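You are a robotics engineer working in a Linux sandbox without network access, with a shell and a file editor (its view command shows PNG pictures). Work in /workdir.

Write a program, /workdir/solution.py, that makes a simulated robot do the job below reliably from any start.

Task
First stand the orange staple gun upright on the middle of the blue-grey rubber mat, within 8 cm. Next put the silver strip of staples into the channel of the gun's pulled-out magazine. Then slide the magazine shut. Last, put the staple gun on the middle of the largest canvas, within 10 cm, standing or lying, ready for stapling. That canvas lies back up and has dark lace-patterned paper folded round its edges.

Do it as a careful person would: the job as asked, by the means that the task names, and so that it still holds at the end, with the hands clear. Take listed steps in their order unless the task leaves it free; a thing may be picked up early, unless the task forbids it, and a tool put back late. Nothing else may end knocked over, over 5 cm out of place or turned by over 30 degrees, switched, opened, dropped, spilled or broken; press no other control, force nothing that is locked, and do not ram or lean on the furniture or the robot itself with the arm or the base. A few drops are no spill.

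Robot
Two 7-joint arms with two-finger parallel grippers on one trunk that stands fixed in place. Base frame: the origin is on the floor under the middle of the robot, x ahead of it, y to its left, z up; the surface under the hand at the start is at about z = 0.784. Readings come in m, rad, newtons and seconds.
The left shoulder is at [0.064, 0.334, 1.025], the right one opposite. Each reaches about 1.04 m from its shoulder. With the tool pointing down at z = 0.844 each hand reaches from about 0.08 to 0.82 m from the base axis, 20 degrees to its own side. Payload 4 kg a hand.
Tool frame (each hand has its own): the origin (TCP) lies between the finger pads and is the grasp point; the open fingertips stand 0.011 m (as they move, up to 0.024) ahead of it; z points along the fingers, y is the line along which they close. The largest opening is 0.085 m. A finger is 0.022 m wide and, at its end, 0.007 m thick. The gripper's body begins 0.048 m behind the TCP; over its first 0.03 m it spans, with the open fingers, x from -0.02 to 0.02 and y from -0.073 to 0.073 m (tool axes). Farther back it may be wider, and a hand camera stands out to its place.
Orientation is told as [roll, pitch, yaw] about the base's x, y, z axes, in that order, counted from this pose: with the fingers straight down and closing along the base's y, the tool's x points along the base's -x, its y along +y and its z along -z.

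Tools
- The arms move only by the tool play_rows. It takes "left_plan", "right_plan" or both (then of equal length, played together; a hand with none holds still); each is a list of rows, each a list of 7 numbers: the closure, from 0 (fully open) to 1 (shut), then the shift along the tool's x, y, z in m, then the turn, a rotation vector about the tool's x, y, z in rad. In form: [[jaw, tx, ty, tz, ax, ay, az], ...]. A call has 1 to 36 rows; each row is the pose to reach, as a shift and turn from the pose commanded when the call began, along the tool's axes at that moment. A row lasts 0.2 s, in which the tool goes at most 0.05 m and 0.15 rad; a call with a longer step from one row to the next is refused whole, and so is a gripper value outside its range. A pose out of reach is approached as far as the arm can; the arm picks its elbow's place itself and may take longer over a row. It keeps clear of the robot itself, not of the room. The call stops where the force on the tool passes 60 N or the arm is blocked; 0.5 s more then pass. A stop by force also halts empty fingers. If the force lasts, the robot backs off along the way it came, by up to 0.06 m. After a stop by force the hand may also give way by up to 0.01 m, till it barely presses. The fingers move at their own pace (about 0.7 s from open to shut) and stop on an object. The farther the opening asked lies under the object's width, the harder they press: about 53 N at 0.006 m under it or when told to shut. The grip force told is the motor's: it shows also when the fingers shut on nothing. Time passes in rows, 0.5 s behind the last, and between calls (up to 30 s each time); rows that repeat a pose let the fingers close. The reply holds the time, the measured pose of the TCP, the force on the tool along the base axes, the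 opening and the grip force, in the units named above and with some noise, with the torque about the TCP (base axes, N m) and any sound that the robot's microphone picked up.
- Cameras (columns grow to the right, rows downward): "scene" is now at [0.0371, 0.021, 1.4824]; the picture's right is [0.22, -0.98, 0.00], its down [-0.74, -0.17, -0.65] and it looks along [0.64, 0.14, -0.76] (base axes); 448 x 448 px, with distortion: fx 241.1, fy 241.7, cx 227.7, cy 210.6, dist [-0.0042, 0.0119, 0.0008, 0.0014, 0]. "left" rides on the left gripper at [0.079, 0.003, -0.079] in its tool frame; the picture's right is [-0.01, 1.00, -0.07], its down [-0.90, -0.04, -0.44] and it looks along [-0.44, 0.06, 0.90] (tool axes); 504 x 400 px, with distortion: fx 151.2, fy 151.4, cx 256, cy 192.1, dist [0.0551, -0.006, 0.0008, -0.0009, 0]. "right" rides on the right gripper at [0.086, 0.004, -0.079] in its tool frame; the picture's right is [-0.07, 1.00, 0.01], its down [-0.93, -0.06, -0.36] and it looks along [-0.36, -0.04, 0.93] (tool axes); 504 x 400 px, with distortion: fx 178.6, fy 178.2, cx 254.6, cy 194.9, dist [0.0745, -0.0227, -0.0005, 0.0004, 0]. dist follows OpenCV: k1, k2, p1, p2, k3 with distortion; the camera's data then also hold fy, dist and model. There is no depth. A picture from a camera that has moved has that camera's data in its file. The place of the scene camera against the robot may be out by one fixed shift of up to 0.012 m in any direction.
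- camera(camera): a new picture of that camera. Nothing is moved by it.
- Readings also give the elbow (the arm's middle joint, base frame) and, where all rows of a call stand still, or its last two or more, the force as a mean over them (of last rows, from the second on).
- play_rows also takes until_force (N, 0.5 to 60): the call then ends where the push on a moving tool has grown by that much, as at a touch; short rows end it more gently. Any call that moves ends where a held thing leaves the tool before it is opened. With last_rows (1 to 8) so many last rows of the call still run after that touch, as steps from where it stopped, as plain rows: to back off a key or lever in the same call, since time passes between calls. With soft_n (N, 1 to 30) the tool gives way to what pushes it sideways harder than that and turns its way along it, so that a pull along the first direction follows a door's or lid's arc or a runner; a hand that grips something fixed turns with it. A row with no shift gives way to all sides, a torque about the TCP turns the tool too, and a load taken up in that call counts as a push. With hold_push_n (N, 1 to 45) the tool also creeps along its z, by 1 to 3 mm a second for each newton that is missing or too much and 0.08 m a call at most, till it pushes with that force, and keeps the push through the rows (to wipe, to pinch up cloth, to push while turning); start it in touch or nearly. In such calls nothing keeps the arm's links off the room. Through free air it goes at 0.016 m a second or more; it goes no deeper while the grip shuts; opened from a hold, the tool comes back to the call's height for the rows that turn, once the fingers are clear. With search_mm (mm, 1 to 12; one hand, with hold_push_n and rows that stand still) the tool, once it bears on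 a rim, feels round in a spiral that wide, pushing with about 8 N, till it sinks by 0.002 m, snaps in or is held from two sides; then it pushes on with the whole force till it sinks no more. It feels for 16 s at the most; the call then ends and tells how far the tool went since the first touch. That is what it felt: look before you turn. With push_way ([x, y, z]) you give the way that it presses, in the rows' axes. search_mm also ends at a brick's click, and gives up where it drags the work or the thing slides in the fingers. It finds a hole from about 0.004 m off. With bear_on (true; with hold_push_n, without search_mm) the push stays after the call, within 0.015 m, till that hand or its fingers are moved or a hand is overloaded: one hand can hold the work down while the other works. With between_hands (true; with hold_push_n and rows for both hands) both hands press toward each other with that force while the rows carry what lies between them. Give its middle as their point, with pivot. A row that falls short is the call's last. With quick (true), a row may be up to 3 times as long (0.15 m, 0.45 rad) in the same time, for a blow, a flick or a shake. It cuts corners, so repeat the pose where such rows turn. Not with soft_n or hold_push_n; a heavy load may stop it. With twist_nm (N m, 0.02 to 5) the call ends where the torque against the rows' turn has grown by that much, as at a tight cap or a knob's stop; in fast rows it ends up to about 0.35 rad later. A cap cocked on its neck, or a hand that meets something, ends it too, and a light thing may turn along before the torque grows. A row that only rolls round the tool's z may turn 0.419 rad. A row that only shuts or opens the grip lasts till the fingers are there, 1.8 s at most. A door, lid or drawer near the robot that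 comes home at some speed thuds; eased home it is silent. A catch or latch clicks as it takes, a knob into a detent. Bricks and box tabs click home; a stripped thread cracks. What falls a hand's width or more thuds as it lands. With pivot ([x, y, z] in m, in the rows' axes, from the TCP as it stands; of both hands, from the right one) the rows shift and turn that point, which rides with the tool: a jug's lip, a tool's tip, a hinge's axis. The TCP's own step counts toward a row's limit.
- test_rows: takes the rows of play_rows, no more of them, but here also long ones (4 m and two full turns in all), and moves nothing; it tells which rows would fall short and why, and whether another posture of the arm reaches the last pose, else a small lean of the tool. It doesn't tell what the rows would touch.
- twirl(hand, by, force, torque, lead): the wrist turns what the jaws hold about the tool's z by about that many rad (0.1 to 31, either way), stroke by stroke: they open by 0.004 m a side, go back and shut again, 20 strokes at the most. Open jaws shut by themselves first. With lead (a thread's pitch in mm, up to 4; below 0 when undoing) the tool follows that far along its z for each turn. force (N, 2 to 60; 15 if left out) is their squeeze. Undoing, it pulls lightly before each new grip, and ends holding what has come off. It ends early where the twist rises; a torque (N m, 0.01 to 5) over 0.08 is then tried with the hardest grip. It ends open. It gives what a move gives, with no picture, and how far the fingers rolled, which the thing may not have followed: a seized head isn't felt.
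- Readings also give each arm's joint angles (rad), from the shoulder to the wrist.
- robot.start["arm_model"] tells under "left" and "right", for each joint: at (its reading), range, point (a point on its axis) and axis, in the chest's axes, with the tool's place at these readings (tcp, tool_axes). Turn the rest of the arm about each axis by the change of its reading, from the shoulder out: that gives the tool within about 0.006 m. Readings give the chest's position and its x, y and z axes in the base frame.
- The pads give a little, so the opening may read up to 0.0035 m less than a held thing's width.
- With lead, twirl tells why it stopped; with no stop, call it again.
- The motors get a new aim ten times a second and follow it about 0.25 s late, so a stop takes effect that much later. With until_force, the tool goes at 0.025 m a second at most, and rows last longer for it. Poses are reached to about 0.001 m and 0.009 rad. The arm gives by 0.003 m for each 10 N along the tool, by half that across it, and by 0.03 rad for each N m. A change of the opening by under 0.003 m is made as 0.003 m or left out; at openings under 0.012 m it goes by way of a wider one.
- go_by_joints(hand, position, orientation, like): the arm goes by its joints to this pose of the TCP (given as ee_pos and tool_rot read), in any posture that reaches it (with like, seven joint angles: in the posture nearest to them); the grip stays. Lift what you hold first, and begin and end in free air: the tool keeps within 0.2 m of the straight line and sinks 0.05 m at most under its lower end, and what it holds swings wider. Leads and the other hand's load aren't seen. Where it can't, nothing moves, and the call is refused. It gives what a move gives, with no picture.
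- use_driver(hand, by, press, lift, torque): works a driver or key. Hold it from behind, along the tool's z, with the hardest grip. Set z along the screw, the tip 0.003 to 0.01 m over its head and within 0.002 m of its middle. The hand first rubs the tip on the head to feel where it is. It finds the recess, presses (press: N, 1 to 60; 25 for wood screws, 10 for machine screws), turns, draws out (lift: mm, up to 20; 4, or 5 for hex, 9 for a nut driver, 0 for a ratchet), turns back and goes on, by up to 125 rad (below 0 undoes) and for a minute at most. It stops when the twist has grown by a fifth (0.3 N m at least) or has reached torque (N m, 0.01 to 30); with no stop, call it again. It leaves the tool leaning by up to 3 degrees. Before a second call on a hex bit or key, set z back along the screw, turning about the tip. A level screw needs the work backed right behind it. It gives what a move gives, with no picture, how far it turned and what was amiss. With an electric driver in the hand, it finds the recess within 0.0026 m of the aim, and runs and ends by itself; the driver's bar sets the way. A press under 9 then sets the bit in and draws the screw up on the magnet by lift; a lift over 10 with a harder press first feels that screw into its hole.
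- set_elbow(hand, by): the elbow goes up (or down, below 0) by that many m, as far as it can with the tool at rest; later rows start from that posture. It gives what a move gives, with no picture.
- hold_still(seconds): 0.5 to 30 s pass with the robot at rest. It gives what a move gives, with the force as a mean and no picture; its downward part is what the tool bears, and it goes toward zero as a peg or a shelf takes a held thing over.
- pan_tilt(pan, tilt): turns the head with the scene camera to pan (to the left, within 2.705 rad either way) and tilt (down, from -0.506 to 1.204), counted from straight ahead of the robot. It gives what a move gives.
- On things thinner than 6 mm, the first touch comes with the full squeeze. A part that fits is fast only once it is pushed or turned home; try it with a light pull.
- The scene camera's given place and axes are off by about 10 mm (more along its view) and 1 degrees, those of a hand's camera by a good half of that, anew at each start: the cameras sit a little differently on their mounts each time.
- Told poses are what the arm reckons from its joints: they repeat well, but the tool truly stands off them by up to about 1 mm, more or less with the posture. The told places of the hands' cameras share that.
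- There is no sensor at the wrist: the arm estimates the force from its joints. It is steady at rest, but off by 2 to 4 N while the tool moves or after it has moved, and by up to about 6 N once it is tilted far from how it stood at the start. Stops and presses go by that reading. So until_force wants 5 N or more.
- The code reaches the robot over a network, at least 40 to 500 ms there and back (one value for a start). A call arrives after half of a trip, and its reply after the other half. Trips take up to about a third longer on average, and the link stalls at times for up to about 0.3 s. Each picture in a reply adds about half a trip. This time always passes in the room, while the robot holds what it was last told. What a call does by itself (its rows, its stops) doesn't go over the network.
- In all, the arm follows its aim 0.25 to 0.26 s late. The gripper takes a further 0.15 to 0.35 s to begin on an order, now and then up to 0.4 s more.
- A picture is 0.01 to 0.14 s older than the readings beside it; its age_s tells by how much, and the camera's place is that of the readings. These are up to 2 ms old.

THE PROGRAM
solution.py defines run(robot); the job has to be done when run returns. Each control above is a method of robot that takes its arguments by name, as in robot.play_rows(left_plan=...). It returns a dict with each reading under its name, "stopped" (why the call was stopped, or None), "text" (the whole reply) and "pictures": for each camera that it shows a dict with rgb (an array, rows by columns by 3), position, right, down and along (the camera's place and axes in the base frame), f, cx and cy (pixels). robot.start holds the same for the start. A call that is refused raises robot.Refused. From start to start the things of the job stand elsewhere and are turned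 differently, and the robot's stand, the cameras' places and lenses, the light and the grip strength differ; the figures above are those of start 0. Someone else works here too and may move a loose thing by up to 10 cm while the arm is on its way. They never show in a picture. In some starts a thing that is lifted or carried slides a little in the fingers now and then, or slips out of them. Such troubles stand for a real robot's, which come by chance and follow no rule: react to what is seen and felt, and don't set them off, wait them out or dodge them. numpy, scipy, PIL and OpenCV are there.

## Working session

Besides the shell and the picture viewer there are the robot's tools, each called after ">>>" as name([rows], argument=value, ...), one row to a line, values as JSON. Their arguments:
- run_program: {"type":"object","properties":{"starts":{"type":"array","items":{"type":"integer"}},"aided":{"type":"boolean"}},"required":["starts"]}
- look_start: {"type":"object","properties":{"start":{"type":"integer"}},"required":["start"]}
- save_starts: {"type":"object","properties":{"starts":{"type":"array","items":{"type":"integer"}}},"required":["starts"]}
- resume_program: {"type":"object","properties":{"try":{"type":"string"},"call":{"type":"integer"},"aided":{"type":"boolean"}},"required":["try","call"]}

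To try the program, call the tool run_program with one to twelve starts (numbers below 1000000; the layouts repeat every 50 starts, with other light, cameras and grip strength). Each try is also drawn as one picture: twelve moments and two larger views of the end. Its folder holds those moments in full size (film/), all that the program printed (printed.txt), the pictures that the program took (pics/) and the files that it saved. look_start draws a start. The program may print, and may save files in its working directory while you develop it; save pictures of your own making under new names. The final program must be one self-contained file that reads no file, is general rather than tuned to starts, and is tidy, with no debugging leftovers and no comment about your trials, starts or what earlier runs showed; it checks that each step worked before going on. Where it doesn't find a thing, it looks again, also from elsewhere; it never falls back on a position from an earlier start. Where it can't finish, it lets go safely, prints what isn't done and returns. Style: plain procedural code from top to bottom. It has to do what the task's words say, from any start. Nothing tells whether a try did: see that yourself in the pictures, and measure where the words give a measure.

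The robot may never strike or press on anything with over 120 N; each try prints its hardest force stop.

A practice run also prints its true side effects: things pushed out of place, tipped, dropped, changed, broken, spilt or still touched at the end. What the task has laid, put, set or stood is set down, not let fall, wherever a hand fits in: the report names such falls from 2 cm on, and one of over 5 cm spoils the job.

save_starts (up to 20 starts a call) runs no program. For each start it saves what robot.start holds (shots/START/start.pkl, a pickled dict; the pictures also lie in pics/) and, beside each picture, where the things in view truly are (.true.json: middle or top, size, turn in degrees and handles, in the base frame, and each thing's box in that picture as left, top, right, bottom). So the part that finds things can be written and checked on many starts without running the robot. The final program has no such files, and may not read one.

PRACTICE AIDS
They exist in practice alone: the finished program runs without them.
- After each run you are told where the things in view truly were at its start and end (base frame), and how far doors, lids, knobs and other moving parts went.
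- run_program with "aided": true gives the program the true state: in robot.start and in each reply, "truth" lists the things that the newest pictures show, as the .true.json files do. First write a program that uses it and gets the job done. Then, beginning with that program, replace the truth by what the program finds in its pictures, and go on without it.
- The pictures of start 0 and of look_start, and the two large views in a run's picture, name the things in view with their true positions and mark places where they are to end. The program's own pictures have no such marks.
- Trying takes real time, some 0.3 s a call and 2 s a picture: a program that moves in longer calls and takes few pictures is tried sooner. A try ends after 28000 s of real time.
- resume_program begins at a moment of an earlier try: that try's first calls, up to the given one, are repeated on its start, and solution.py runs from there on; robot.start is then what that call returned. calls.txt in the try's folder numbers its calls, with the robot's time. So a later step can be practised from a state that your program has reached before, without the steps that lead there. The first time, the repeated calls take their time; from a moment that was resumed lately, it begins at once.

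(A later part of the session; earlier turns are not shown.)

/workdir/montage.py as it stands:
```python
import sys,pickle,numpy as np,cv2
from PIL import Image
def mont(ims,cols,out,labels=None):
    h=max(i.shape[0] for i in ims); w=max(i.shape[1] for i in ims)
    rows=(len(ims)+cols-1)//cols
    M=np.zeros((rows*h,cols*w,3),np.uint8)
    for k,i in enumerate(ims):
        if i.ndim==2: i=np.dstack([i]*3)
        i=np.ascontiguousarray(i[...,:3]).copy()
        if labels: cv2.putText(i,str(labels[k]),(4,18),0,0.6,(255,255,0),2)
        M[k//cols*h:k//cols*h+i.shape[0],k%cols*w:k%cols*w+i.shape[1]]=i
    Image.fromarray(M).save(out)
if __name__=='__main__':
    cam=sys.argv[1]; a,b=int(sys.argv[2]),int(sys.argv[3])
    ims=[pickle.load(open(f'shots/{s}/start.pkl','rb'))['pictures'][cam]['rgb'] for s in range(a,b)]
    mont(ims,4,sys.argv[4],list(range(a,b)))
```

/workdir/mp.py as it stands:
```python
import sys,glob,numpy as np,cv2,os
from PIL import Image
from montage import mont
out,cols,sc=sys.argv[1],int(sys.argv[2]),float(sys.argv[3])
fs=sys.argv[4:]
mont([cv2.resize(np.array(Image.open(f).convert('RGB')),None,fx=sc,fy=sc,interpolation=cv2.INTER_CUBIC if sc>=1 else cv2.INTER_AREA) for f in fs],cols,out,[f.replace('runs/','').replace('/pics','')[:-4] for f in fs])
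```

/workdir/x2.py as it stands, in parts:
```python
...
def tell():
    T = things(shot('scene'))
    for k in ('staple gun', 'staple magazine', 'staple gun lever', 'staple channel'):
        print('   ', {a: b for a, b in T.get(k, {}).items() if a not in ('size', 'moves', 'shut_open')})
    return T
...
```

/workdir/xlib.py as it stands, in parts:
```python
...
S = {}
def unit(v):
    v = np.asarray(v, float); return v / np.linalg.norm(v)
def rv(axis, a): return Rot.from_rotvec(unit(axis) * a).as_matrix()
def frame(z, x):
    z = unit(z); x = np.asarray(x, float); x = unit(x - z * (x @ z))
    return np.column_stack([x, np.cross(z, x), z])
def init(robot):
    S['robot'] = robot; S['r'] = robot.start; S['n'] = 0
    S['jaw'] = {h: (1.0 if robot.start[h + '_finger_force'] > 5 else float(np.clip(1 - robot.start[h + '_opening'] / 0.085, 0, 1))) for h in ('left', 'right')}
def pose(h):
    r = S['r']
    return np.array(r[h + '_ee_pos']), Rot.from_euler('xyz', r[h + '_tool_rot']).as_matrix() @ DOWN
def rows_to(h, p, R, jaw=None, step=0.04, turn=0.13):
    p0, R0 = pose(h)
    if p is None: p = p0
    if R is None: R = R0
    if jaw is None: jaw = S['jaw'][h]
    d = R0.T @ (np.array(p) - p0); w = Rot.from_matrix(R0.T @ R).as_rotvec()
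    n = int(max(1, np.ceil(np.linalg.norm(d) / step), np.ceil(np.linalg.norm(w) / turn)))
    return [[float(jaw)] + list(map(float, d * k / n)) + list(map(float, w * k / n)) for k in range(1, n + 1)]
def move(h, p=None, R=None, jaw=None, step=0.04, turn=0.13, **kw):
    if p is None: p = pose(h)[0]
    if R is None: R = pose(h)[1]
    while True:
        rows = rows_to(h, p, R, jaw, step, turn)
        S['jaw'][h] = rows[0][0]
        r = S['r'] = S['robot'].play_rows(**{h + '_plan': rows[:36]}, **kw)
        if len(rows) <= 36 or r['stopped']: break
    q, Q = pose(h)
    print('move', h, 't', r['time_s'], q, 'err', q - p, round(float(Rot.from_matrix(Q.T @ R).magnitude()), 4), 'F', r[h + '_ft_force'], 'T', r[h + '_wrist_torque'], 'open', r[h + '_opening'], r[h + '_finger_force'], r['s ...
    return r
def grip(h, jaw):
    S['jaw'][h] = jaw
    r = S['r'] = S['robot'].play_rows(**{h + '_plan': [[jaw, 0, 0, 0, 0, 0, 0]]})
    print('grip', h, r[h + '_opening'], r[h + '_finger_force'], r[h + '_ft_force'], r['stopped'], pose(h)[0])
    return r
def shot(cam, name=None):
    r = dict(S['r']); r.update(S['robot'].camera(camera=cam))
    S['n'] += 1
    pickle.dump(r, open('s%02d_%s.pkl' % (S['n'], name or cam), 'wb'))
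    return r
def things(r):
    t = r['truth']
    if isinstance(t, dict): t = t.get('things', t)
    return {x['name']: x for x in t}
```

```bash
cd /workdir; grep -v -e "^left_" -e lever -e channel -e "^chest" -e "^head" -e "^right_" runs/005_start0/printed.txt | cut -c1-330 | head -52; ls runs/005_start0/pics/*.png | xargs -n1 basename | tr '\n' ' '
```

```text
byj 9.3 [ 0.0001 -0.0002 -0.0002] [-0.1736  0.1463  0.0387  1.8564 -0.0063  1.1388  0.2146] [-0.117, 0.145, 0.101, 1.859, -0.014, 1.138, 0.223] None [0.12, 0.3432, 1.441] [0.8, 0.8, 0.6] [-0.09, 0.15, -0.05]
byj 18.5 [-0.0005 -0.0002  0.0001] [ 0.3684  0.5708  0.0642  1.3996 -0.0376  1.1724 -0.2999] [0.367, 0.569, 0.065, 1.401, -0.042, 1.171, -0.291] None [0.2739, -0.254, 1.379] [-0.2, 0.4, 0.5] [-0.04, -0.18, 0.07]
move right t 21.3 [ 0.5499 -0.1608  0.8564] err [ 0.0009  0.0002 -0.0006] 0.0076 F [-1.1, 0.1, -0.1] T [-0.26, -0.14, 0.11] open 0.0853 0.0 None None [0.534, 0.693, 0.339, 1.531, -0.258, 0.962, -1.269]
move right t 23.0 [ 0.5782 -0.1502  0.8606] err [-0.0008 -0.0003  0.0006] 0.005 F [0.2, 0.2, 0.1] T [-0.15, 0.15, 0.15] open 0.0431 0.1 None None [0.506, 0.742, 0.307, 1.408, -0.239, 1.025, -1.183]
move right t 26.1 [ 0.5797 -0.1498  0.8103] err [0.0007 0.0001 0.0003] 0.005 F [0.1, -0.6, -0.5] T [-0.04, 0.06, 0.18] open 0.0431 0.2 None None [0.496, 0.82, 0.288, 1.438, -0.26, 0.927, -1.168]
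grip right 0.026 52.4 [-0.7, -0.1, 0.6] None [ 0.5795 -0.1497  0.8102]
    {'name': 'staple gun', 'centre': [0.55, -0.161, 0.797], 'yaw': -153.0, 'tilt': 90, 'foot_top_z': [0.783, 0.812]}
    {'name': 'staple magazine', 'centre': [0.48, -0.005, 0.797], 'handles': [[0.48, 0.03, 0.797]], 'axis': [-0.11, 0.99, 0.0], 'now': 0.095}
time_s: 30.4
move right t 31.4 [ 0.5784 -0.1507  0.8375] err [-0.0006 -0.0008 -0.0025] 0.0088 F [0.0, -0.1, -8.0] T [0.19, -0.04, 0.11] open 0.026 52.9 None None [0.494, 0.77, 0.293, 1.435, -0.255, 0.969, -1.169]
    {'name': 'staple gun', 'centre': [0.549, -0.162, 0.828], 'yaw': 50.0, 'tilt': 89, 'foot_top_z': [0.812, 0.843]}
    {'name': 'staple magazine', 'centre': [0.478, -0.006, 0.828], 'handles': [[0.478, 0.029, 0.829]], 'axis': [-0.12, 0.99, 0.01], 'now': 0.095}
[-0.2, 0.2, -6.2] [0.13, 0.01, 0.26]
move right t 35.7 [ 0.5784 -0.1484  0.8874] err [-0.0006  0.0015  0.0024] 0.011 F [0.6, -0.9, -5.8] T [0.05, 0.24, 0.18] open 0.026 53.0 None None [0.789, 0.532, 0.414, 2.196, -0.258, -0.29, -1.255]
    {'name': 'staple gun', 'centre': [0.569, -0.159, 0.856], 'yaw': 6.0, 'tilt': 45, 'foot_top_z': [0.803, 0.91]}
    {'name': 'staple magazine', 'centre': [0.512, -0.003, 0.817], 'handles': [[0.51, 0.032, 0.818]], 'axis': [-0.12, 0.99, -0.02], 'now': 0.095}
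move right t 38.2 [ 0.5798 -0.1505  0.8997] err [ 0.0008 -0.0006 -0.0003] 0.0047 F [1.5, -2.8, -6.4] T [0.12, 0.32, 0.51] open 0.026 52.8 None None [1.068, 1.285, 0.56, 2.403, -0.663, -1.585, -1.847]
    {'name': 'staple gun', 'centre': [0.594, -0.159, 0.869], 'yaw': 5.0, 'tilt': 1, 'foot_top_z': [0.807, 0.93]}
    {'name': 'staple magazine', 'centre': [0.579, 0.002, 0.813], 'handles': [[0.576, 0.037, 0.815]], 'axis': [-0.09, 1.0, -0.03], 'now': 0.095}
time_s: 38.2
right joints allow a turn about the tool's z of: [1.92, -3.316]
-40 every row is in reach
-20 every row is in reach
0 every row is in reach
20 every row is in reach
40 every row is in reach
60 every row is in reach
80 every row is in reach
100 right hand would fall short: row 9, 10, 11, 12, 13, 14 (row 9: the arm would meet the robot's body; short by 0.02 m and 0.105 rad; another posture of the arm reaches the last pose)
move right t 43.0 [0.4508 0.1627 0.8937] err [-0.0002 -0.0003 -0.0003] 0.0079 F [0.9, -2.7, -5.8] T [0.02, 0.39, 0.6] open 0.026 52.8 None None [1.59, 1.171, 0.3, 1.726, -1.44, -1.258, -0.929]
    {'name': 'staple gun', 'centre': [0.465, 0.156, 0.864], 'yaw': 6.0, 'tilt': 1, 'foot_top_z': [0.803, 0.924]}
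    {'name': 'staple magazine', 'centre': [0.449, 0.317, 0.809], 'handles': [[0.445, 0.352, 0.812]], 'axis': [-0.1, 0.99, -0.02], 'now': 0.095}
move right t 45.1 [0.4513 0.1624 0.8802] err [ 0.0003 -0.0006  0.0112] 0.0089 F [0.4, -1.8, -2.3] T [0.15, 0.56, 0.44] open 0.026 53.1 stopped in row 1 (right hand): the force on the tool changed by as much as was asked; the commanded pose now lies on the row's line, as far along as the tool got None [1.587, 1.204, 0.297, 1.712,
    {'name': 'staple gun', 'centre': [0.465, 0.155, 0.85], 'yaw': 6.0, 'tilt': 1, 'foot_top_z': [0.789, 0.911]}
    {'name': 'staple magazine', 'centre': [0.448, 0.317, 0.796], 'handles': [[0.444, 0.351, 0.799]], 'axis': [-0.11, 0.99, -0.02], 'now': 0.095}
grip right 0.0431 0.1 [0.4, -1.4, 0.7] None [0.4513 0.1625 0.8805]
    {'name': 'staple gun', 'centre': [0.465, 0.155, 0.849], 'yaw': 6.0, 'tilt': 0, 'foot_top_z': [0.789, 0.908]}
    {'name': 'staple magazine', 'centre': [0.447, 0.317, 0.797], 'handles': [[0.443, 0.352, 0.8]], 'axis': [-0.11, 0.99, 0.0], 'now': 0.095}
move right t 48.1 [0.3717 0.1548 0.8807] err [-0.      0.0003  0.0002] 0.0039 F [1.2, -1.8, -0.9] T [-0.01, 0.08, 0.4] open 0.0431 0.1 None None [1.672, 1.173, 0.164, 1.766, -1.539, -1.407, -0.932]
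    {'name': 'staple gun', 'centre': [0.465, 0.155, 0.849], 'yaw': 6.0, 'tilt': 0, 'foot_top_z': [0.789, 0.908]}
    {'name': 'staple magazine', 'centre': [0.447, 0.317, 0.797], 'handles': [[0.443, 0.352, 0.8]], 'axis': [-0.11, 0.99, 0.0], 'now': 0.095}
move left t 52.1 [0.4487 0.3146 0.992 ] err [-0.0003 -0.0004  0.    ] 0.0036 F [-1.3, 2.2, 0.7] T [-0.39, -0.28, -0.02] open 0.0853 0.1 None None [0.229, 0.248, 0.241, 1.759, -0.061, 1.143, -1.642]
move left t 54.4 [0.4492 0.3154 0.8718] err [ 0.0002  0.0004 -0.0002] 0.0049 F [0.3, 1.3, 0.9] T [-0.19, 0.06, -0.02] open 0.0109 0.0 None None [0.194, 0.422, 0.216, 1.965, -0.131, 0.768, -1.569]
move left t 55.7 [0.4497 0.315  0.8371] err [0.0007 0.     0.0001] 0.0041 F [-2.6, 2.2, 2.3] T [-0.3, -0.35, 0.1] open 0.0109 0.1 None None [0.18, 0.492, 0.201, 2.002, -0.159, 0.661, -1.546]
000_left.png 000_right.png 000_scene.png 005_right.png 007_right.png 009_right.png 012_right.png 014_scene.png 017_scene.png 021_scene.png 023_scene.png 024_right.png 034_scene.png 036_scene.png 038_scene.png 040_scene.png 041_right.png 043_left.png 046_left.png 048_left.png 049_right.png 
```

View /workdir/runs/005_start0/film.png

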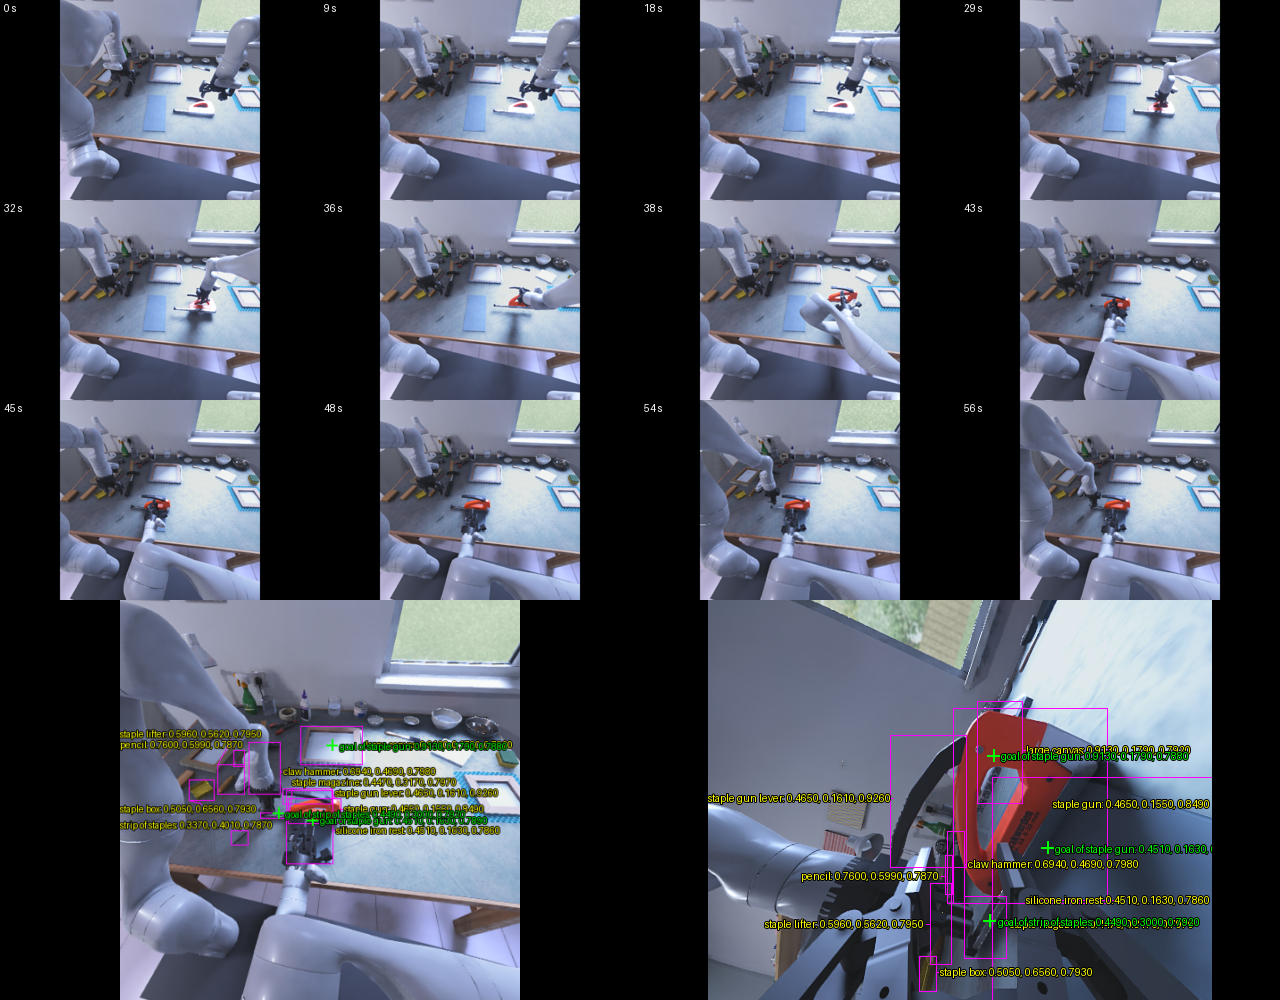

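```bash
cd /workdir; python3 mp.py v/a.png 3 1.2 runs/005_start0/pics/0{05,12,24,41}_right.png runs/005_start0/pics/04{3,6}_left.png; python3 -c "
from PIL import Image
im=Image.open('runs/005_start0/pics/048_left.png').crop((150,130,350,330)).resize((900,900),Image.BICUBIC); im.save('v/b.png')"
```

```text
(no output)
```

View /workdir/v/a.png

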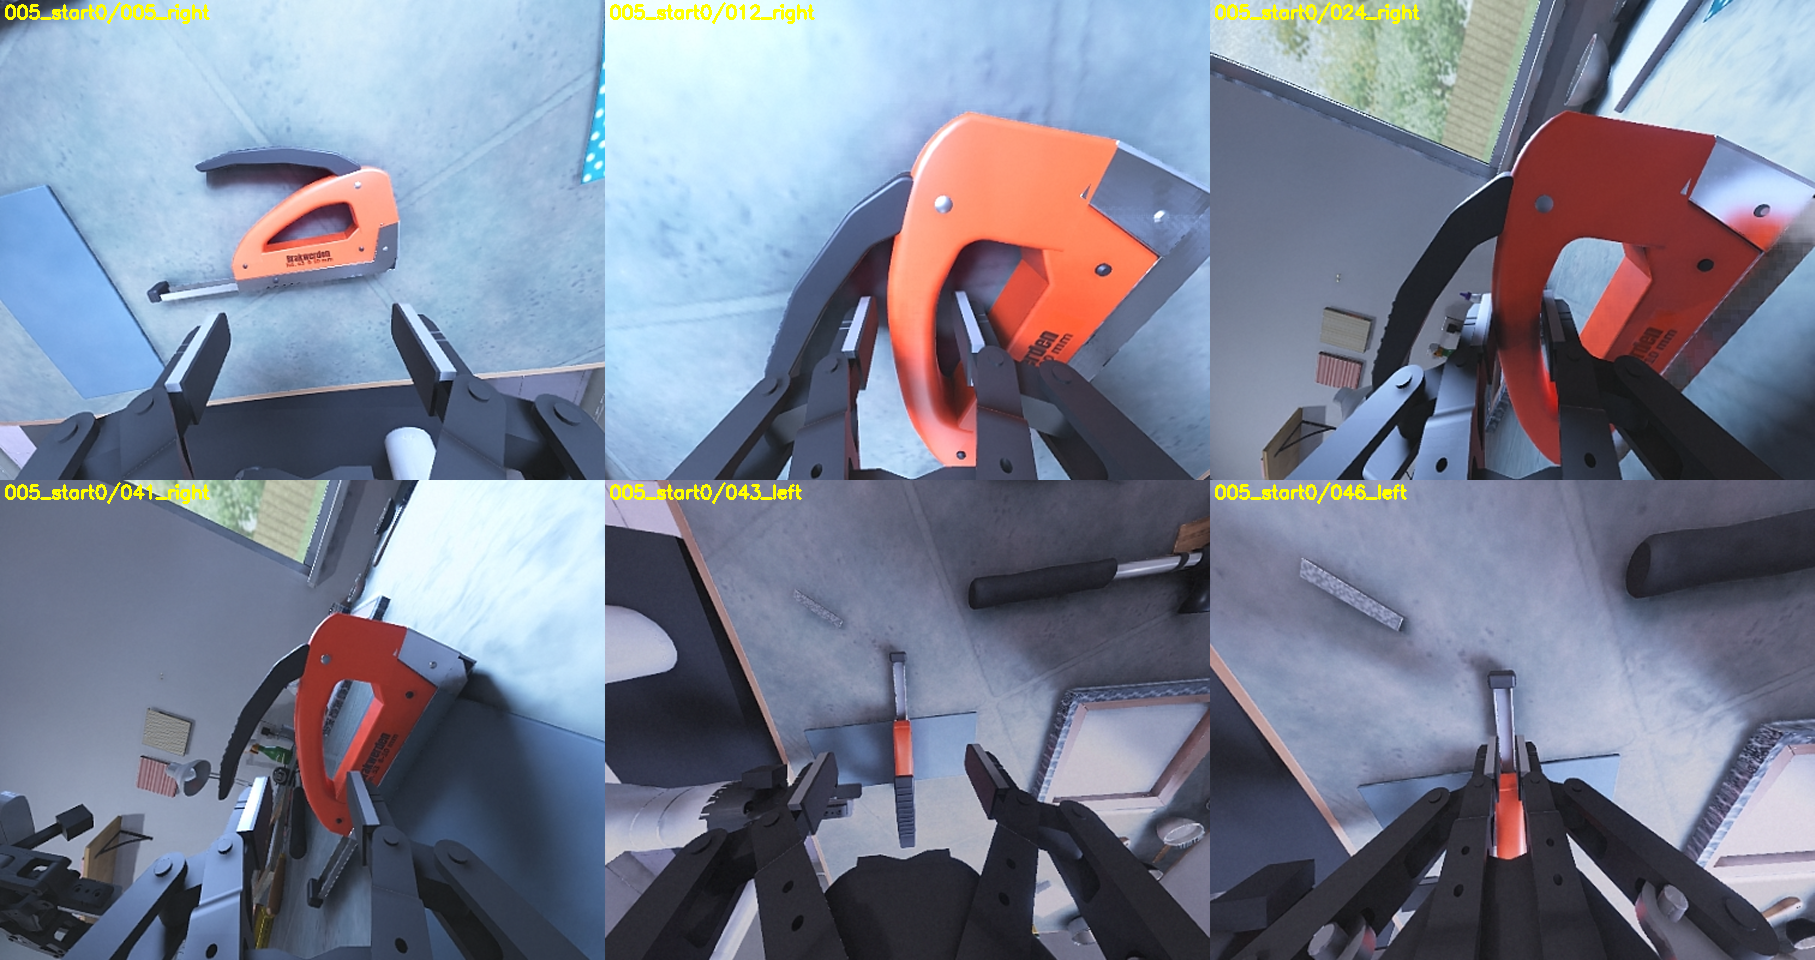

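View /workdir/v/b.png

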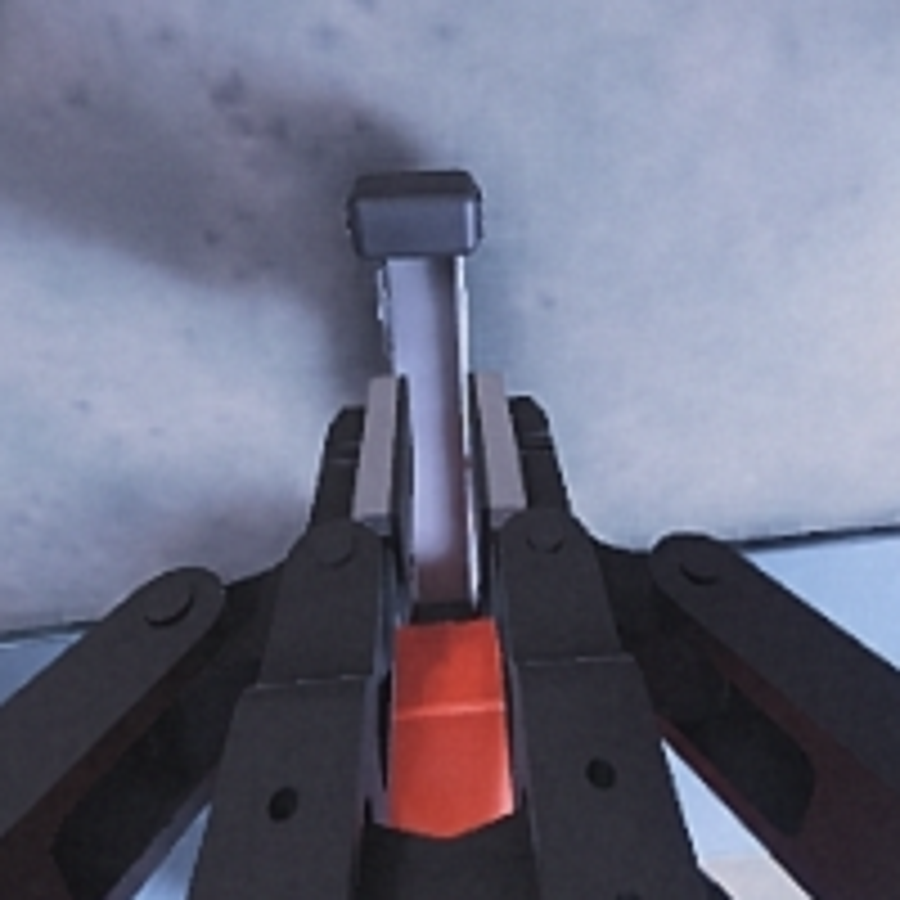

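```bash
cd /workdir; tail -3 runs/005_start0/calls.txt | cut -c1-150; sed -n '/^def byj/,/^    return T/p' x2.py >> xkin.py; cat > x3.py <<'E'
def run(robot):
    init(robot)
    if 'left_ee_pos' not in robot.start: S['r'] = robot.hold_still(seconds=0.5)
    T = things(shot('scene')); W = np.array([0, 0, 1.])
    s = T['strip of staples']; a = np.radians(s['yaw'] + 90); d = -np.array([np.cos(a), np.sin(a), 0]); s = np.array(s['centre'])
    U = unit(T['staple magazine']['axis']); c = np.array(T['staple channel']['top'])
    move('left', c + [0, 0.03, 0.08])
    move('left', s + [0, 0, 0.08], frame(-W, d), jaw=0.7); T = things(shot('left'))
    s = T['strip of staples']; a = np.radians(s['yaw'] + 90); d = -np.array([np.cos(a), np.sin(a), 0]); s = np.array(s['centre'])
    R = frame(-W, d)
    move('left', s + [0, 0, 0.04], R); shot('left')
    move('left', s + [0, 0, 0.01], R, step=0.002, until_force=6)
    p = pose('left')[0]
    move('left', p + [0, 0, 0.004], R); grip('left', 1.0); shot('left')
    move('left', p + [0, 0, 0.05], R); print(things(shot('left'))['strip of staples'])
    R = frame(-W, U)
    move('left', c + [0, 0.0, 0.07] + 0.008 * U, R); shot('left')
    move('left', c + [0, 0.0, 0.04] + 0.008 * U, R); print(things(shot('left'))['strip of staples'])
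    move('left', c + [0, 0.0, 0.02] + 0.008 * U, R, step=0.001, until_force=5); print(things(shot('left'))['strip of staples']); tell()
    grip('left', 0.78); print(things(shot('left'))['strip of staples'])
    move('left', c + [0, 0.0, 0.08] + 0.008 * U, R); print(things(shot('left'))['strip of staples']); tell()
    p, Rs = pose('right')
    move('right', p + 0.08 * Rs[:, 2], Rs, until_force=8); grip('right', 1.0); T = tell()
    move('left', c + 0.09 * U + [0, 0, 0.08], R, jaw=1.0)
    move('left', c + 0.09 * U + [0, 0, 0.028], R); shot('left')
    for k in range(7):
        r = move('left', c + (0.06 - 0.015 * k) * U + [0, 0, 0.028], R, until_force=40)
        print([l for l in r['text'].split('\n') if 'sound' in l or 'heard' in l], [k for k in r if 'left' not in k and 'right' not in k], things(r)['staple magazine']['now'])
    tell(); shot('left')
    move('left', pose('left')[0] - 0.008 * U, R, until_force=40); tell()
    move('left', c + 0.03 * U + [0, 0, 0.03], R); tell(); shot('left')
    move('left', c + 0.06 * U + [0, 0, 0.15], R, jaw=0); shot('left')
    move('left', [0.35, 0.5, 1.0], R)
    p, Rs = pose('right')
    move('right', p + [0, 0, 0.05], Rs)
    cv = np.array(T['large canvas']['centre'])
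    Rs = rv(W, np.radians(35)) @ Rs
    move('right', cv + [-0.01, -0.01, 0.14], Rs); tell(); shot('right')
    move('right', cv + [-0.01, -0.01, 0.07], Rs, until_force=8); tell()
    grip('right', 0.5); tell()
    move('right', pose('right')[0] - 0.08 * Rs[:, 2], Rs); T = tell(); shot('right')
E
python3 - <<'E'
s=open('/workdir/xlib.py').read()
s=s.replace("""S['r'] = robot.start; S['n'] = 0
""","""S['r'] = robot.start; S['n'] = 0
    if 'left_ee_pos' not in robot.start: S['r'] = robot.hold_still(seconds=0.5)
""").replace("robot.start[h +","S['r'][h +").replace("r['stopped'], r.get('sound')","(r['stopped'] or '')[:70], r.get('sound')")
open('/workdir/xlib.py','w').write(s)
E
cat xlib.py xkin.py x3.py > solution.py
```

```text
43 55.7 s play_rows
44 55.9 s camera
45 56.2 s camera
```

>>> resume_program(try="005_start0", call=45, aided=true)

```text
start 0: the program ran to its end; ended at 121 s after 58 calls; force stops 0; side effects: none; picture: runs/006_start0/film.png
truly, at the start (base frame, m): staple gun middle [0.549, -0.161, 0.797], turned -153.0 degrees; iron rest top [0.451, 0.163, 0.789], turned -80.0 degrees; strip of staples middle [0.337, 0.401, 0.787], turned 62.0 degrees; staple channel top [0.478, -0.022, 0.797], turned -153.0 degrees; staple magazine middle [0.481, -0.004, 0.797], slid to 0.095 (shut 0.0, open 0.095); large canvas middle [0.913, 0.179, 0.792], turned -82.0 degrees; silicone iron rest middle [0.451, 0.163, 0.786], turned -80.0 degrees; staple gun lever middle [0.625, -0.148, 0.797], turned to -0.0 degrees (shut 0.0, open 27.0); staple lifter middle [0.596, 0.562, 0.795], turned -4.0 degrees; staple box middle [0.505, 0.656, 0.793], turned -32.0 degrees; claw hammer middle [0.694, 0.469, 0.798], turned 11.0 degrees
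truly, at the end (base frame, m): staple gun middle [0.92, 0.157, 0.847], turned 56.0 degrees; iron rest top [0.452, 0.161, 0.789], turned -80.0 degrees; staple channel top [0.879, 0.185, 0.79], turned 56.0 degrees; staple magazine middle [0.865, 0.195, 0.794], slid to 0.0 (shut 0.0, open 0.095); large canvas middle [0.913, 0.18, 0.794], turned -82.0 degrees; staple gun lever middle [0.914, 0.16, 0.924], turned to -0.0 degrees (shut 0.0, open 27.0); black lace paper middle [0.913, 0.177, 0.789], its own corners [[0.745, 0.294, 0.8], [0.793, 0.009, 0.805], [1.078, 0.053, 0.784], [1.046, 0.335, 0.808]], 83% lying open; staple lifter middle [0.596, 0.562, 0.795], turned -4.0 degrees; staple box middle [0.505, 0.656, 0.793], turned -32.0 degrees; paste dish middle [1.168, -0.031, 0.798], turned -43.0 degrees; pine offcut middle [0.511, 0.768, 0.793], turned -6.0 degrees; claw hammer middle [0.694, 0.469, 0.798], turned 11.0 degrees; flat brush middle [1.064, -0.182, 0.791], turned -101.0 degrees; glue bottle middle [1.139, 0.37, 0.87], turned -118.0 degrees; brush water glass middle [1.229, 0.217, 0.829], turned -98.0 degrees; lid middle [1.244, 0.062, 0.857], turned -36.0 degrees
truly, parts that move: staple magazine slides from 0 (shut) to 95 (open) mm: 95 at the start, 0 to 95 on the way, 0 at the end; staple gun lever turns from 0 (shut) to 27 (open) degrees: -0 at the start, -0 to -0 on the way, -0 at the end
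.778, 0.342, -0.665, -1.724]
    {'name': 'staple gun', 'centre': [0.918, 0.156, 0.846], 'yaw': 54.0, 'tilt': 11, 'foot_top_z': [0.785, 0.907]}
    {'name': 'staple magazine', 'centre': [0.857, 0.188, 0.795], 'handles': [[0.829, 0.209, 0.798]], 'axis': [-0.81, 0.59, 0.0], 'now': 0.0}
    {'name': 'staple gun lever', 'centre': [0.922, 0.171, 0.921], 'handles': [[0.871, 0.21, 0.932]], 'axis': [-0.57, -0.8, 0.19], 'pivot': [0.968, 0.13, 0.889], 'now': -0.0}
    {'name': 'staple channel', 'top': [0.871, 0.177, 0.79], 'yaw': 54.0}
move right t 117.3 [0.9039 0.1705 0.8706] err [0.0009 0.0015 0.0086] 0.0128 F [0.9, -2.4, -1.8] T [-0.02, 0.51, 0.44] open 0.0251 52.7  None [0.545, 1.518, 0.319, 0.672, 0.278, -0.695, -1.686]
    {'name': 'staple gun', 'centre': [0.927, 0.164, 0.846], 'yaw': 54.0, 'tilt': 6, 'foot_top_z': [0.785, 0.907]}
    {'name': 'staple magazine', 'centre': [0.869, 0.199, 0.794], 'handles': [[0.84, 0.219, 0.797]], 'axis': [-0.81, 0.58, -0.01], 'now': 0.0}
    {'name': 'staple gun lever', 'centre': [0.927, 0.174, 0.922], 'handles': [[0.875, 0.213, 0.933]], 'axis': [-0.58, -0.81, 0.11], 'pivot': [0.975, 0.135, 0.89], 'now': -0.0}
    {'name': 'staple channel', 'top': [0.882, 0.188, 0.79], 'yaw': 54.0}
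grip right 0.0428 0.8 [1.9, -2.5, -2.2] None [0.9051 0.1708 0.8785]
    {'name': 'staple gun', 'centre': [0.926, 0.16, 0.845], 'yaw': 55.0, 'tilt': 3, 'foot_top_z': [0.785, 0.905]}
    {'name': 'staple magazine', 'centre': [0.868, 0.197, 0.793], 'handles': [[0.84, 0.218, 0.797]], 'axis': [-0.81, 0.58, 0.0], 'now': 0.0}
    {'name': 'staple gun lever', 'centre': [0.923, 0.167, 0.921], 'handles': [[0.871, 0.205, 0.932]], 'axis': [-0.58, -0.81, 0.06], 'pivot': [0.973, 0.13, 0.888], 'now': -0.0}
    {'name': 'staple channel', 'top': [0.882, 0.187, 0.789], 'yaw': 55.0}
move right t 120.6 [0.8442 0.1187 0.8787] err [-0.0003  0.0002 -0.0001] 0.0059 F [1.3, -2.6, 0.3] T [-0.12, 0.29, 0.52] open 0.0428 0.1  None [0.583, 1.34, 0.342, 1.161, 0.237, -0.991, -1.607]
    {'name': 'staple gun', 'centre': [0.92, 0.157, 0.847], 'yaw': 56.0, 'tilt': 1, 'foot_top_z': [0.786, 0.908]}
    {'name': 'staple magazine', 'centre': [0.865, 0.195, 0.794], 'handles': [[0.836, 0.214, 0.797]], 'axis': [-0.83, 0.56, -0.01], 'now': 0.0}
    {'name': 'staple gun lever', 'centre': [0.914, 0.16, 0.924], 'handles': [[0.861, 0.196, 0.934]], 'axis': [-0.56, -0.83, -0.01], 'pivot': [0.966, 0.125, 0.891], 'now': -0.0}
    {'name': 'staple channel', 'top': [0.879, 0.185, 0.79], 'yaw': 56.0}
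```

```bash
cd /workdir; grep -v -e lever -e channel -e "'staple magazine', 'centre" runs/006_start0/printed.txt | sed -e "s/\['stopped.*pictures'\]//" -e 's/None \[.*//' | cut -c1-230 | head -62; ls runs/006_start0/pics/*.png | xargs -n1 basename | tr '\n' ' '
```

```text
move left t 57.5 [0.4487 0.3301 0.8721] err [-0.0003  0.0001  0.0001] 0.002 F [-0.7, 2.4, -0.3] T [-0.3, -0.04, 0.05] open 0.0109 0.0  
move left t 61.6 [0.337  0.4002 0.8679] err [ 0.     -0.0008  0.0009] 0.0073 F [0.4, 0.5, -0.8] T [-0.12, 0.0, -0.05] open 0.026 0.1  
move left t 63.1 [0.3361 0.4012 0.8265] err [-0.0009  0.0002 -0.0005] 0.0074 F [1.2, 0.3, 1.6] T [-0.17, 0.17, -0.03] open 0.026 0.0  
move left t 66.6 [0.3365 0.4011 0.8075] err [-0.0005  0.0001  0.0105] 0.0062 F [-0.8, 0.3, 0.8] T [-0.09, -0.28, 0.01] open 0.026 0.0 stopped in row 13 (left hand): the force on the tool changed by as muc 
move left t 67.5 [0.337  0.4011 0.8107] err [ 0.0005  0.     -0.0008] 0.0074 F [-0.8, 1.8, -1.5] T [-0.31, -0.24, -0.08] open 0.026 0.0  
grip left 0.0112 52.2 [-0.8, 2.0, -1.1] 
move left t 70.5 [0.3366 0.4006 0.8582] err [ 0.0001 -0.0005  0.0007] 0.0081 F [-2.4, -0.2, -0.3] T [0.01, -0.35, 0.0] open 0.0112 53.1  
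{'name': 'strip of staples', 'centre': [0.337, 0.4, 0.835], 'size': [0.011, 0.06, 0.008], 'yaw': 62.0, 'tilt': 1, 'foot_top_z': [0.83, 0.839]}
move left t 74.9 [0.4492 0.3085 0.8621] err [0.0011 0.0005 0.0001] 0.0048 F [-1.1, 1.6, 1.5] T [-0.27, -0.09, -0.06] open 0.0112 52.3  
move left t 76.1 [0.4483 0.3086 0.8317] err [ 0.0002  0.0006 -0.0003] 0.0037 F [-1.1, 0.8, 0.2] T [-0.09, -0.12, -0.05] open 0.0112 52.6  
{'name': 'strip of staples', 'centre': [0.448, 0.309, 0.808], 'size': [0.011, 0.06, 0.008], 'yaw': -174.0, 'tilt': 0, 'foot_top_z': [0.804, 0.812]}
move left t 79.7 [0.4484 0.3078 0.8242] err [ 0.0003 -0.0002  0.0122] 0.0023 F [-1.4, 0.6, -0.1] T [-0.12, -0.21, -0.09] open 0.0112 52.6 stopped in row 12 (left hand): the force on the tool changed by as muc 
{'name': 'strip of staples', 'centre': [0.448, 0.309, 0.801], 'size': [0.011, 0.06, 0.008], 'yaw': -174.0, 'tilt': 0, 'foot_top_z': [0.796, 0.805]}
    {'name': 'staple gun', 'centre': [0.465, 0.155, 0.849], 'yaw': 6.0, 'tilt': 0, 'foot_top_z': [0.789, 0.908]}
grip left 0.0183 0.0 [-1.3, 0.5, -0.6] 
{'name': 'strip of staples', 'centre': [0.449, 0.308, 0.796], 'size': [0.011, 0.06, 0.008], 'yaw': -173.0, 'tilt': 0, 'foot_top_z': [0.792, 0.8]}
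move left t 83.7 [0.4475 0.3082 0.8715] err [-0.0006  0.0002 -0.0005] 0.0023 F [0.9, 0.8, 1.0] T [-0.09, -0.06, -0.06] open 0.0183 0.1  
{'name': 'strip of staples', 'centre': [0.449, 0.308, 0.796], 'size': [0.011, 0.06, 0.008], 'yaw': -173.0, 'tilt': 0, 'foot_top_z': [0.792, 0.8]}
    {'name': 'staple gun', 'centre': [0.465, 0.155, 0.849], 'yaw': 6.0, 'tilt': 0, 'foot_top_z': [0.789, 0.908]}
move right t 88.2 [0.4515 0.1629 0.8801] err [-0.0002  0.0002 -0.0003] 0.0 F [-0.4, -2.8, -1.1] T [-0.1, 0.02, 0.47] open 0.0431 0.1  
grip right 0.026 52.4 [0.1, -2.4, -0.8] 
    {'name': 'staple gun', 'centre': [0.465, 0.156, 0.849], 'yaw': 6.0, 'tilt': 0, 'foot_top_z': [0.789, 0.909]}
move left t 91.4 [0.4397 0.3894 0.8729] err [ 0.0006 -0.      0.0009] 0.0046 F [-1.6, 0.9, -1.1] T [-0.26, -0.26, 0.07] open 0.0 38.1  
move left t 92.5 [0.439  0.3895 0.8193] err [-0.0001  0.0001 -0.0007] 0.0121 F [-0.7, 2.5, 0.1] T [-0.47, -0.13, 0.09] open 0.0 38.2  
move left t 94.8 [0.4421 0.3591 0.8205] err [-0.0003 -0.0005  0.0005] 0.0024 F [-1.2, 3.3, 1.1] T [-0.47, -0.03, 0.01] open 0.0 38.5  
[]  0.0851
move left t 96.0 [0.4437 0.3455 0.8196] err [-0.0003  0.0008 -0.0004] 0.0024 F [-1.5, 2.1, 1.3] T [-0.34, -0.23, -0.08] open 0.0 38.3  
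[]  0.0714
move left t 97.4 [0.4452 0.3299 0.8199] err [-0.0005  0.0001 -0.0001] 0.0024 F [-2.0, 1.9, 0.3] T [-0.39, -0.35, 0.05] open 0.0 42.7  
[]  0.0558
move left t 98.8 [0.4477 0.3146 0.8211] err [ 0.0004 -0.0003  0.0011] 0.0061 F [-1.2, 1.9, 0.9] T [-0.45, -0.19, -0.13] open 0.0 38.0  
[]  0.0404
move left t 100.1 [0.4495 0.3021 0.8192] err [ 0.0005  0.0021 -0.0008] 0.0174 F [-0.6, 9.7, 0.1] T [-1.09, -0.05, 0.04] open 0.0 38.8  
[]  0.0301
move left t 101.5 [0.4516 0.2917 0.8204] err [0.0009 0.0066 0.0004] 0.0332 F [-1.3, 20.9, -0.1] T [-2.53, -0.08, 0.1] open 0.0 37.7  
[]  0.0248
move left t 103.1 [0.4509 0.2723 0.8221] err [-0.0014  0.0021  0.0021] 0.0531 F [-6.7, 25.8, 2.8] T [-3.32, -1.03, 0.07] open 0.0 38.5  
['heard: click']  0.0
    {'name': 'staple gun', 'centre': [0.473, 0.134, 0.851], 'yaw': 15.0, 'tilt': 5, 'foot_top_z': [0.787, 0.916]}
move left t 104.8 [0.454  0.2645 0.8272] err [0.0022 0.0002 0.0051] 0.0357 F [-0.7, 33.2, 6.9] T [-4.4, -0.11, 0.32] open 0.0 38.3  
    {'name': 'staple gun', 'centre': [0.472, 0.134, 0.853], 'yaw': 18.0, 'tilt': 8, 'foot_top_z': [0.786, 0.921]}
move left t 106.2 [0.4445 0.319  0.8209] err [-0.0012 -0.0108 -0.0011] 0.1231 F [-2.2, -0.2, 2.3] T [-0.13, -0.32, 0.14] open 0.0 38.1  
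    {'name': 'staple gun', 'centre': [0.465, 0.146, 0.853], 'yaw': 20.0, 'tilt': 7, 'foot_top_z': [0.788, 0.917]}
    {}
move left t 108.3 [0.4427 0.3593 0.9423] err [ 0.0003 -0.0003  0.0003] 0.0071 F [0.0, 0.5, -0.6] T [-0.08, -0.04, -0.01] open 0.0853 0.0  
move left t 110.6 [0.3499 0.5005 0.9998] err [-0.0001  0.0005 -0.0002] 0.0022 F [-0.7, 0.9, 0.7] T [-0.23, -0.1, 0.07] open 0.0853 0.1  
move right t 111.8 [0.4513 0.1625 0.9303] err [ 0.0001 -0.0003  0.0009] 0.0026 F [0.8, -2.9, -6.0] T [0.0, 0.39, 0.84] open 0.0257 52.5  
move right t 115.5 [0.8964 0.1641 0.8711] err [-0.0066 -0.0049 -0.0609] 0.0716 F [1.5, -1.7, -1.8] T [-0.24, 0.32, 0.39] open 0.0251 53.1 stopped in row 12 (right hand): the arm was blocked; the commanded pos 
    {'name': 'staple gun', 'centre': [0.918, 0.156, 0.846], 'yaw': 54.0, 'tilt': 11, 'foot_top_z': [0.785, 0.907]}
move right t 117.3 [0.9039 0.1705 0.8706] err [0.0009 0.0015 0.0086] 0.0128 F [0.9, -2.4, -1.8] T [-0.02, 0.51, 0.44] open 0.0251 52.7  
    {'name': 'staple gun', 'centre': [0.927, 0.164, 0.846], 'yaw': 54.0, 'tilt': 6, 'foot_top_z': [0.785, 0.907]}
grip right 0.0428 0.8 [1.9, -2.5, -2.2] 
    {'name': 'staple gun', 'centre': [0.926, 0.16, 0.845], 'yaw': 55.0, 'tilt': 3, 'foot_top_z': [0.785, 0.905]}
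move right t 120.6 [0.8442 0.1187 0.8787] err [-0.0003  0.0002 -0.0001] 0.0059 F [1.3, -2.6, 0.3] T [-0.12, 0.29, 0.52] open 0.0428 0.1  
    {'name': 'staple gun', 'centre': [0.92, 0.157, 0.847], 'yaw': 56.0, 'tilt': 1, 'foot_top_z': [0.786, 0.908]}
054_right.png 055_scene.png 059_left.png 061_left.png 066_left.png 068_left.png 071_left.png 073_left.png 075_left.png 076_scene.png 078_left.png 080_left.png 081_scene.png 085_scene.png 088_left.png 098_scene.png 099_left.png 101_scene.png 103_scene.png 104_left.png 106_left.png 111_scene.png 112_right.png 114_scene.png 116_scene.png 118_scene.png 119_right.png 
```

```bash
cd /workdir; cat > mc.py <<'E'
import sys,numpy as np,cv2
from PIL import Image
from montage import mont
out,cols,sc=sys.argv[1],int(sys.argv[2]),float(sys.argv[3]); box=tuple(map(int,sys.argv[4].split(',')))
fs=sys.argv[5:]
mont([cv2.resize(np.array(Image.open(f).convert('RGB').crop(box)),None,fx=sc,fy=sc,interpolation=cv2.INTER_CUBIC) for f in fs],cols,out,[f.replace('runs/','').replace('/pics','')[:-4] for f in fs])
E
python3 mc.py v/a.png 4 2 150,100,350,300 runs/006_start0/pics/{061,066,071,073,075,080,088,104}_left.png;  python3 mp.py v/b.png 3 1 runs/006_start0/pics/{111_scene,112_right,119_right}.png
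```

```text
(no output)
```

View /workdir/v/a.png

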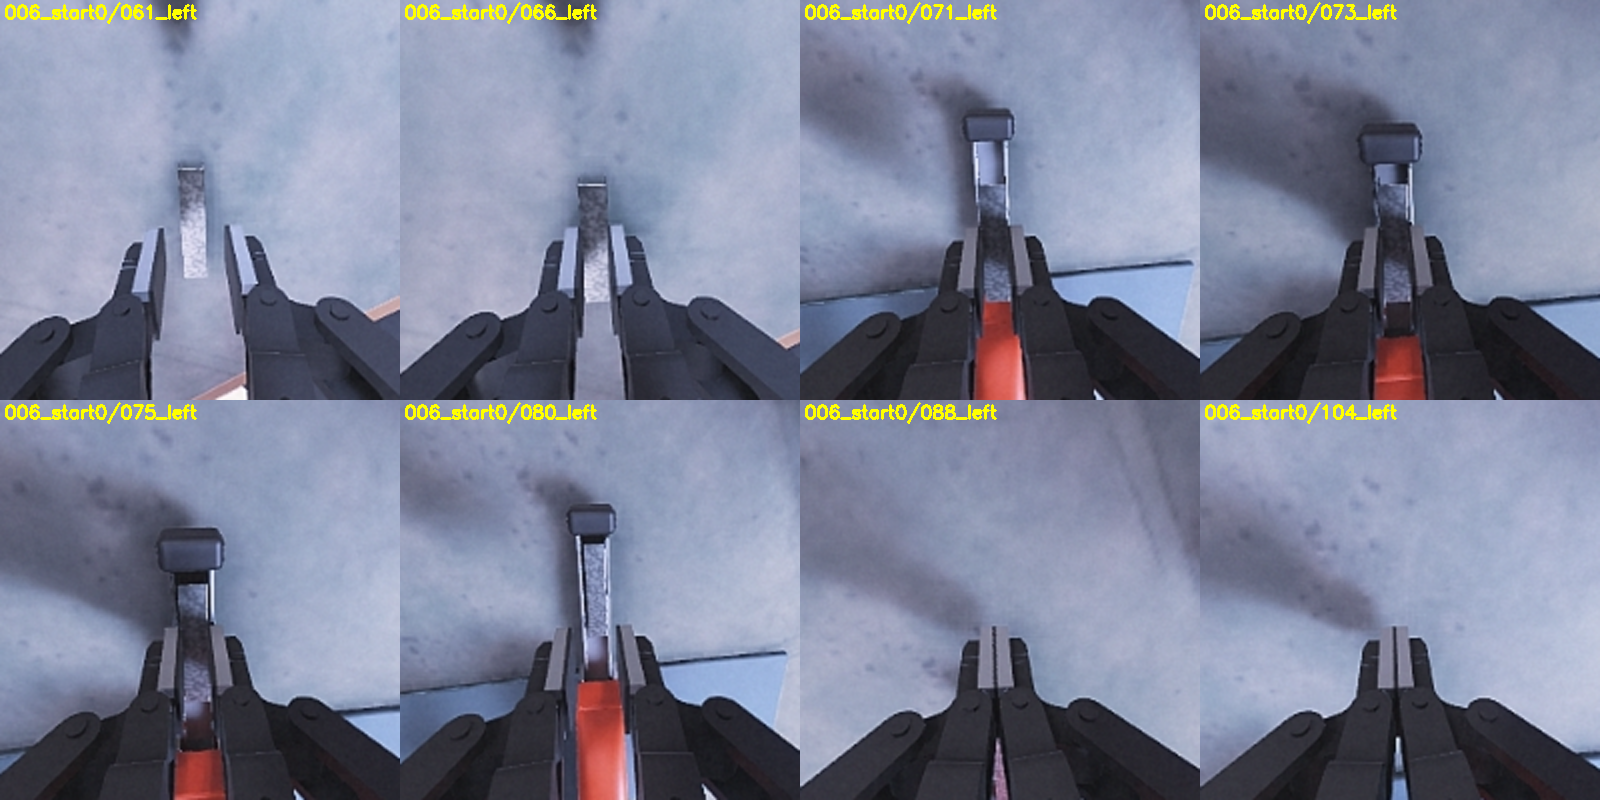

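View /workdir/v/b.png

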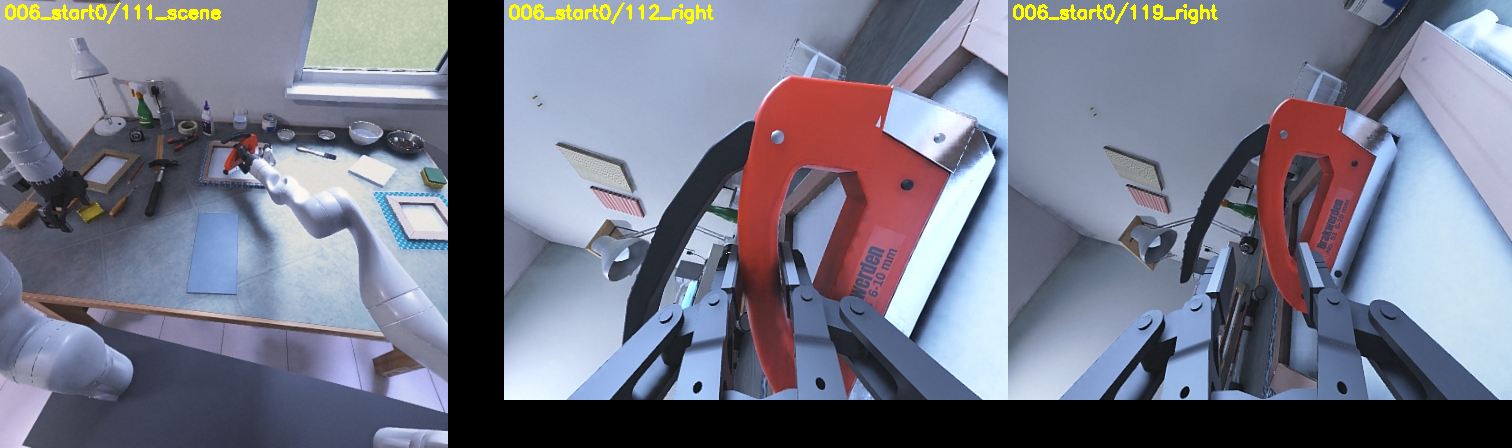

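```bash
cd /workdir; grep -n "111.8 s\|115.5 s\|83.7 s" runs/006_start0/calls.txt; grep "115.5" runs/006_start0/printed.txt; grep "111.8" runs/006_start0/printed.txt; cat > x4.py <<'E'
def run(robot):
    init(robot); W = np.array([0, 0, 1.])
    p, Rs = pose('right'); R0 = rv(W, -np.arctan2(Rs[1, 2], Rs[0, 2])) @ Rs
    for m in [(0.35,-0.09),(0.35,-0.01),(0.38,-0.06),(0.40,-0.04),(0.37,0.03),(0.377,0.17),(0.39,0.09),(0.45,-0.03),(0.53,-0.12)]:
        o = []
        for psi in (-60, -45, -30, -15, 0, 15, 30, 45, 60, 75, 90):
            R = rv(W, np.radians(psi)) @ R0
            t = robot.test_rows(right_plan=rows_to('right', np.array([*m, 0.88]) - 0.045 * R[:, 2], R))['text']
            o.append('%d:%s' % (psi, 'ok' if 'every' in t else ('body' if 'body' in t else t[t.find('(row'):][6:30]) + ('*' if 'another' in t else '')))
        print(m, *o)
    cv = np.array([0.913, 0.179, 0.792])
    for k in range(1, 11):
        r = move('right', p + (cv + [-0.01, -0.01, 0.14] - p) * k / 10, rv(W, np.radians(3.5 * k)) @ Rs, step=0.015)
        print(r['right_elbow'])
    r = robot.hold_still(seconds=3); print(r['text'])
E
cat xlib.py xkin.py x4.py > solution.py
```

```text
67:67 83.7 s play_rows
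93:93 111.8 s play_rows
94:94 115.5 s play_rows
move right t 115.5 [0.8964 0.1641 0.8711] err [-0.0066 -0.0049 -0.0609] 0.0716 F [1.5, -1.7, -1.8] T [-0.24, 0.32, 0.39] open 0.0251 53.1 stopped in row 12 (right hand): the arm was blocked; the commanded pos None [0.559, 1.445, 0.328, 0.778, 0.342, -0.665, -1.724]
move right t 111.8 [0.4513 0.1625 0.9303] err [ 0.0001 -0.0003  0.0009] 0.0026 F [0.8, -2.9, -6.0] T [0.0, 0.39, 0.84] open 0.0257 52.5  None [1.546, 1.073, 0.236, 1.758, -1.403, -1.299, -0.86]
```

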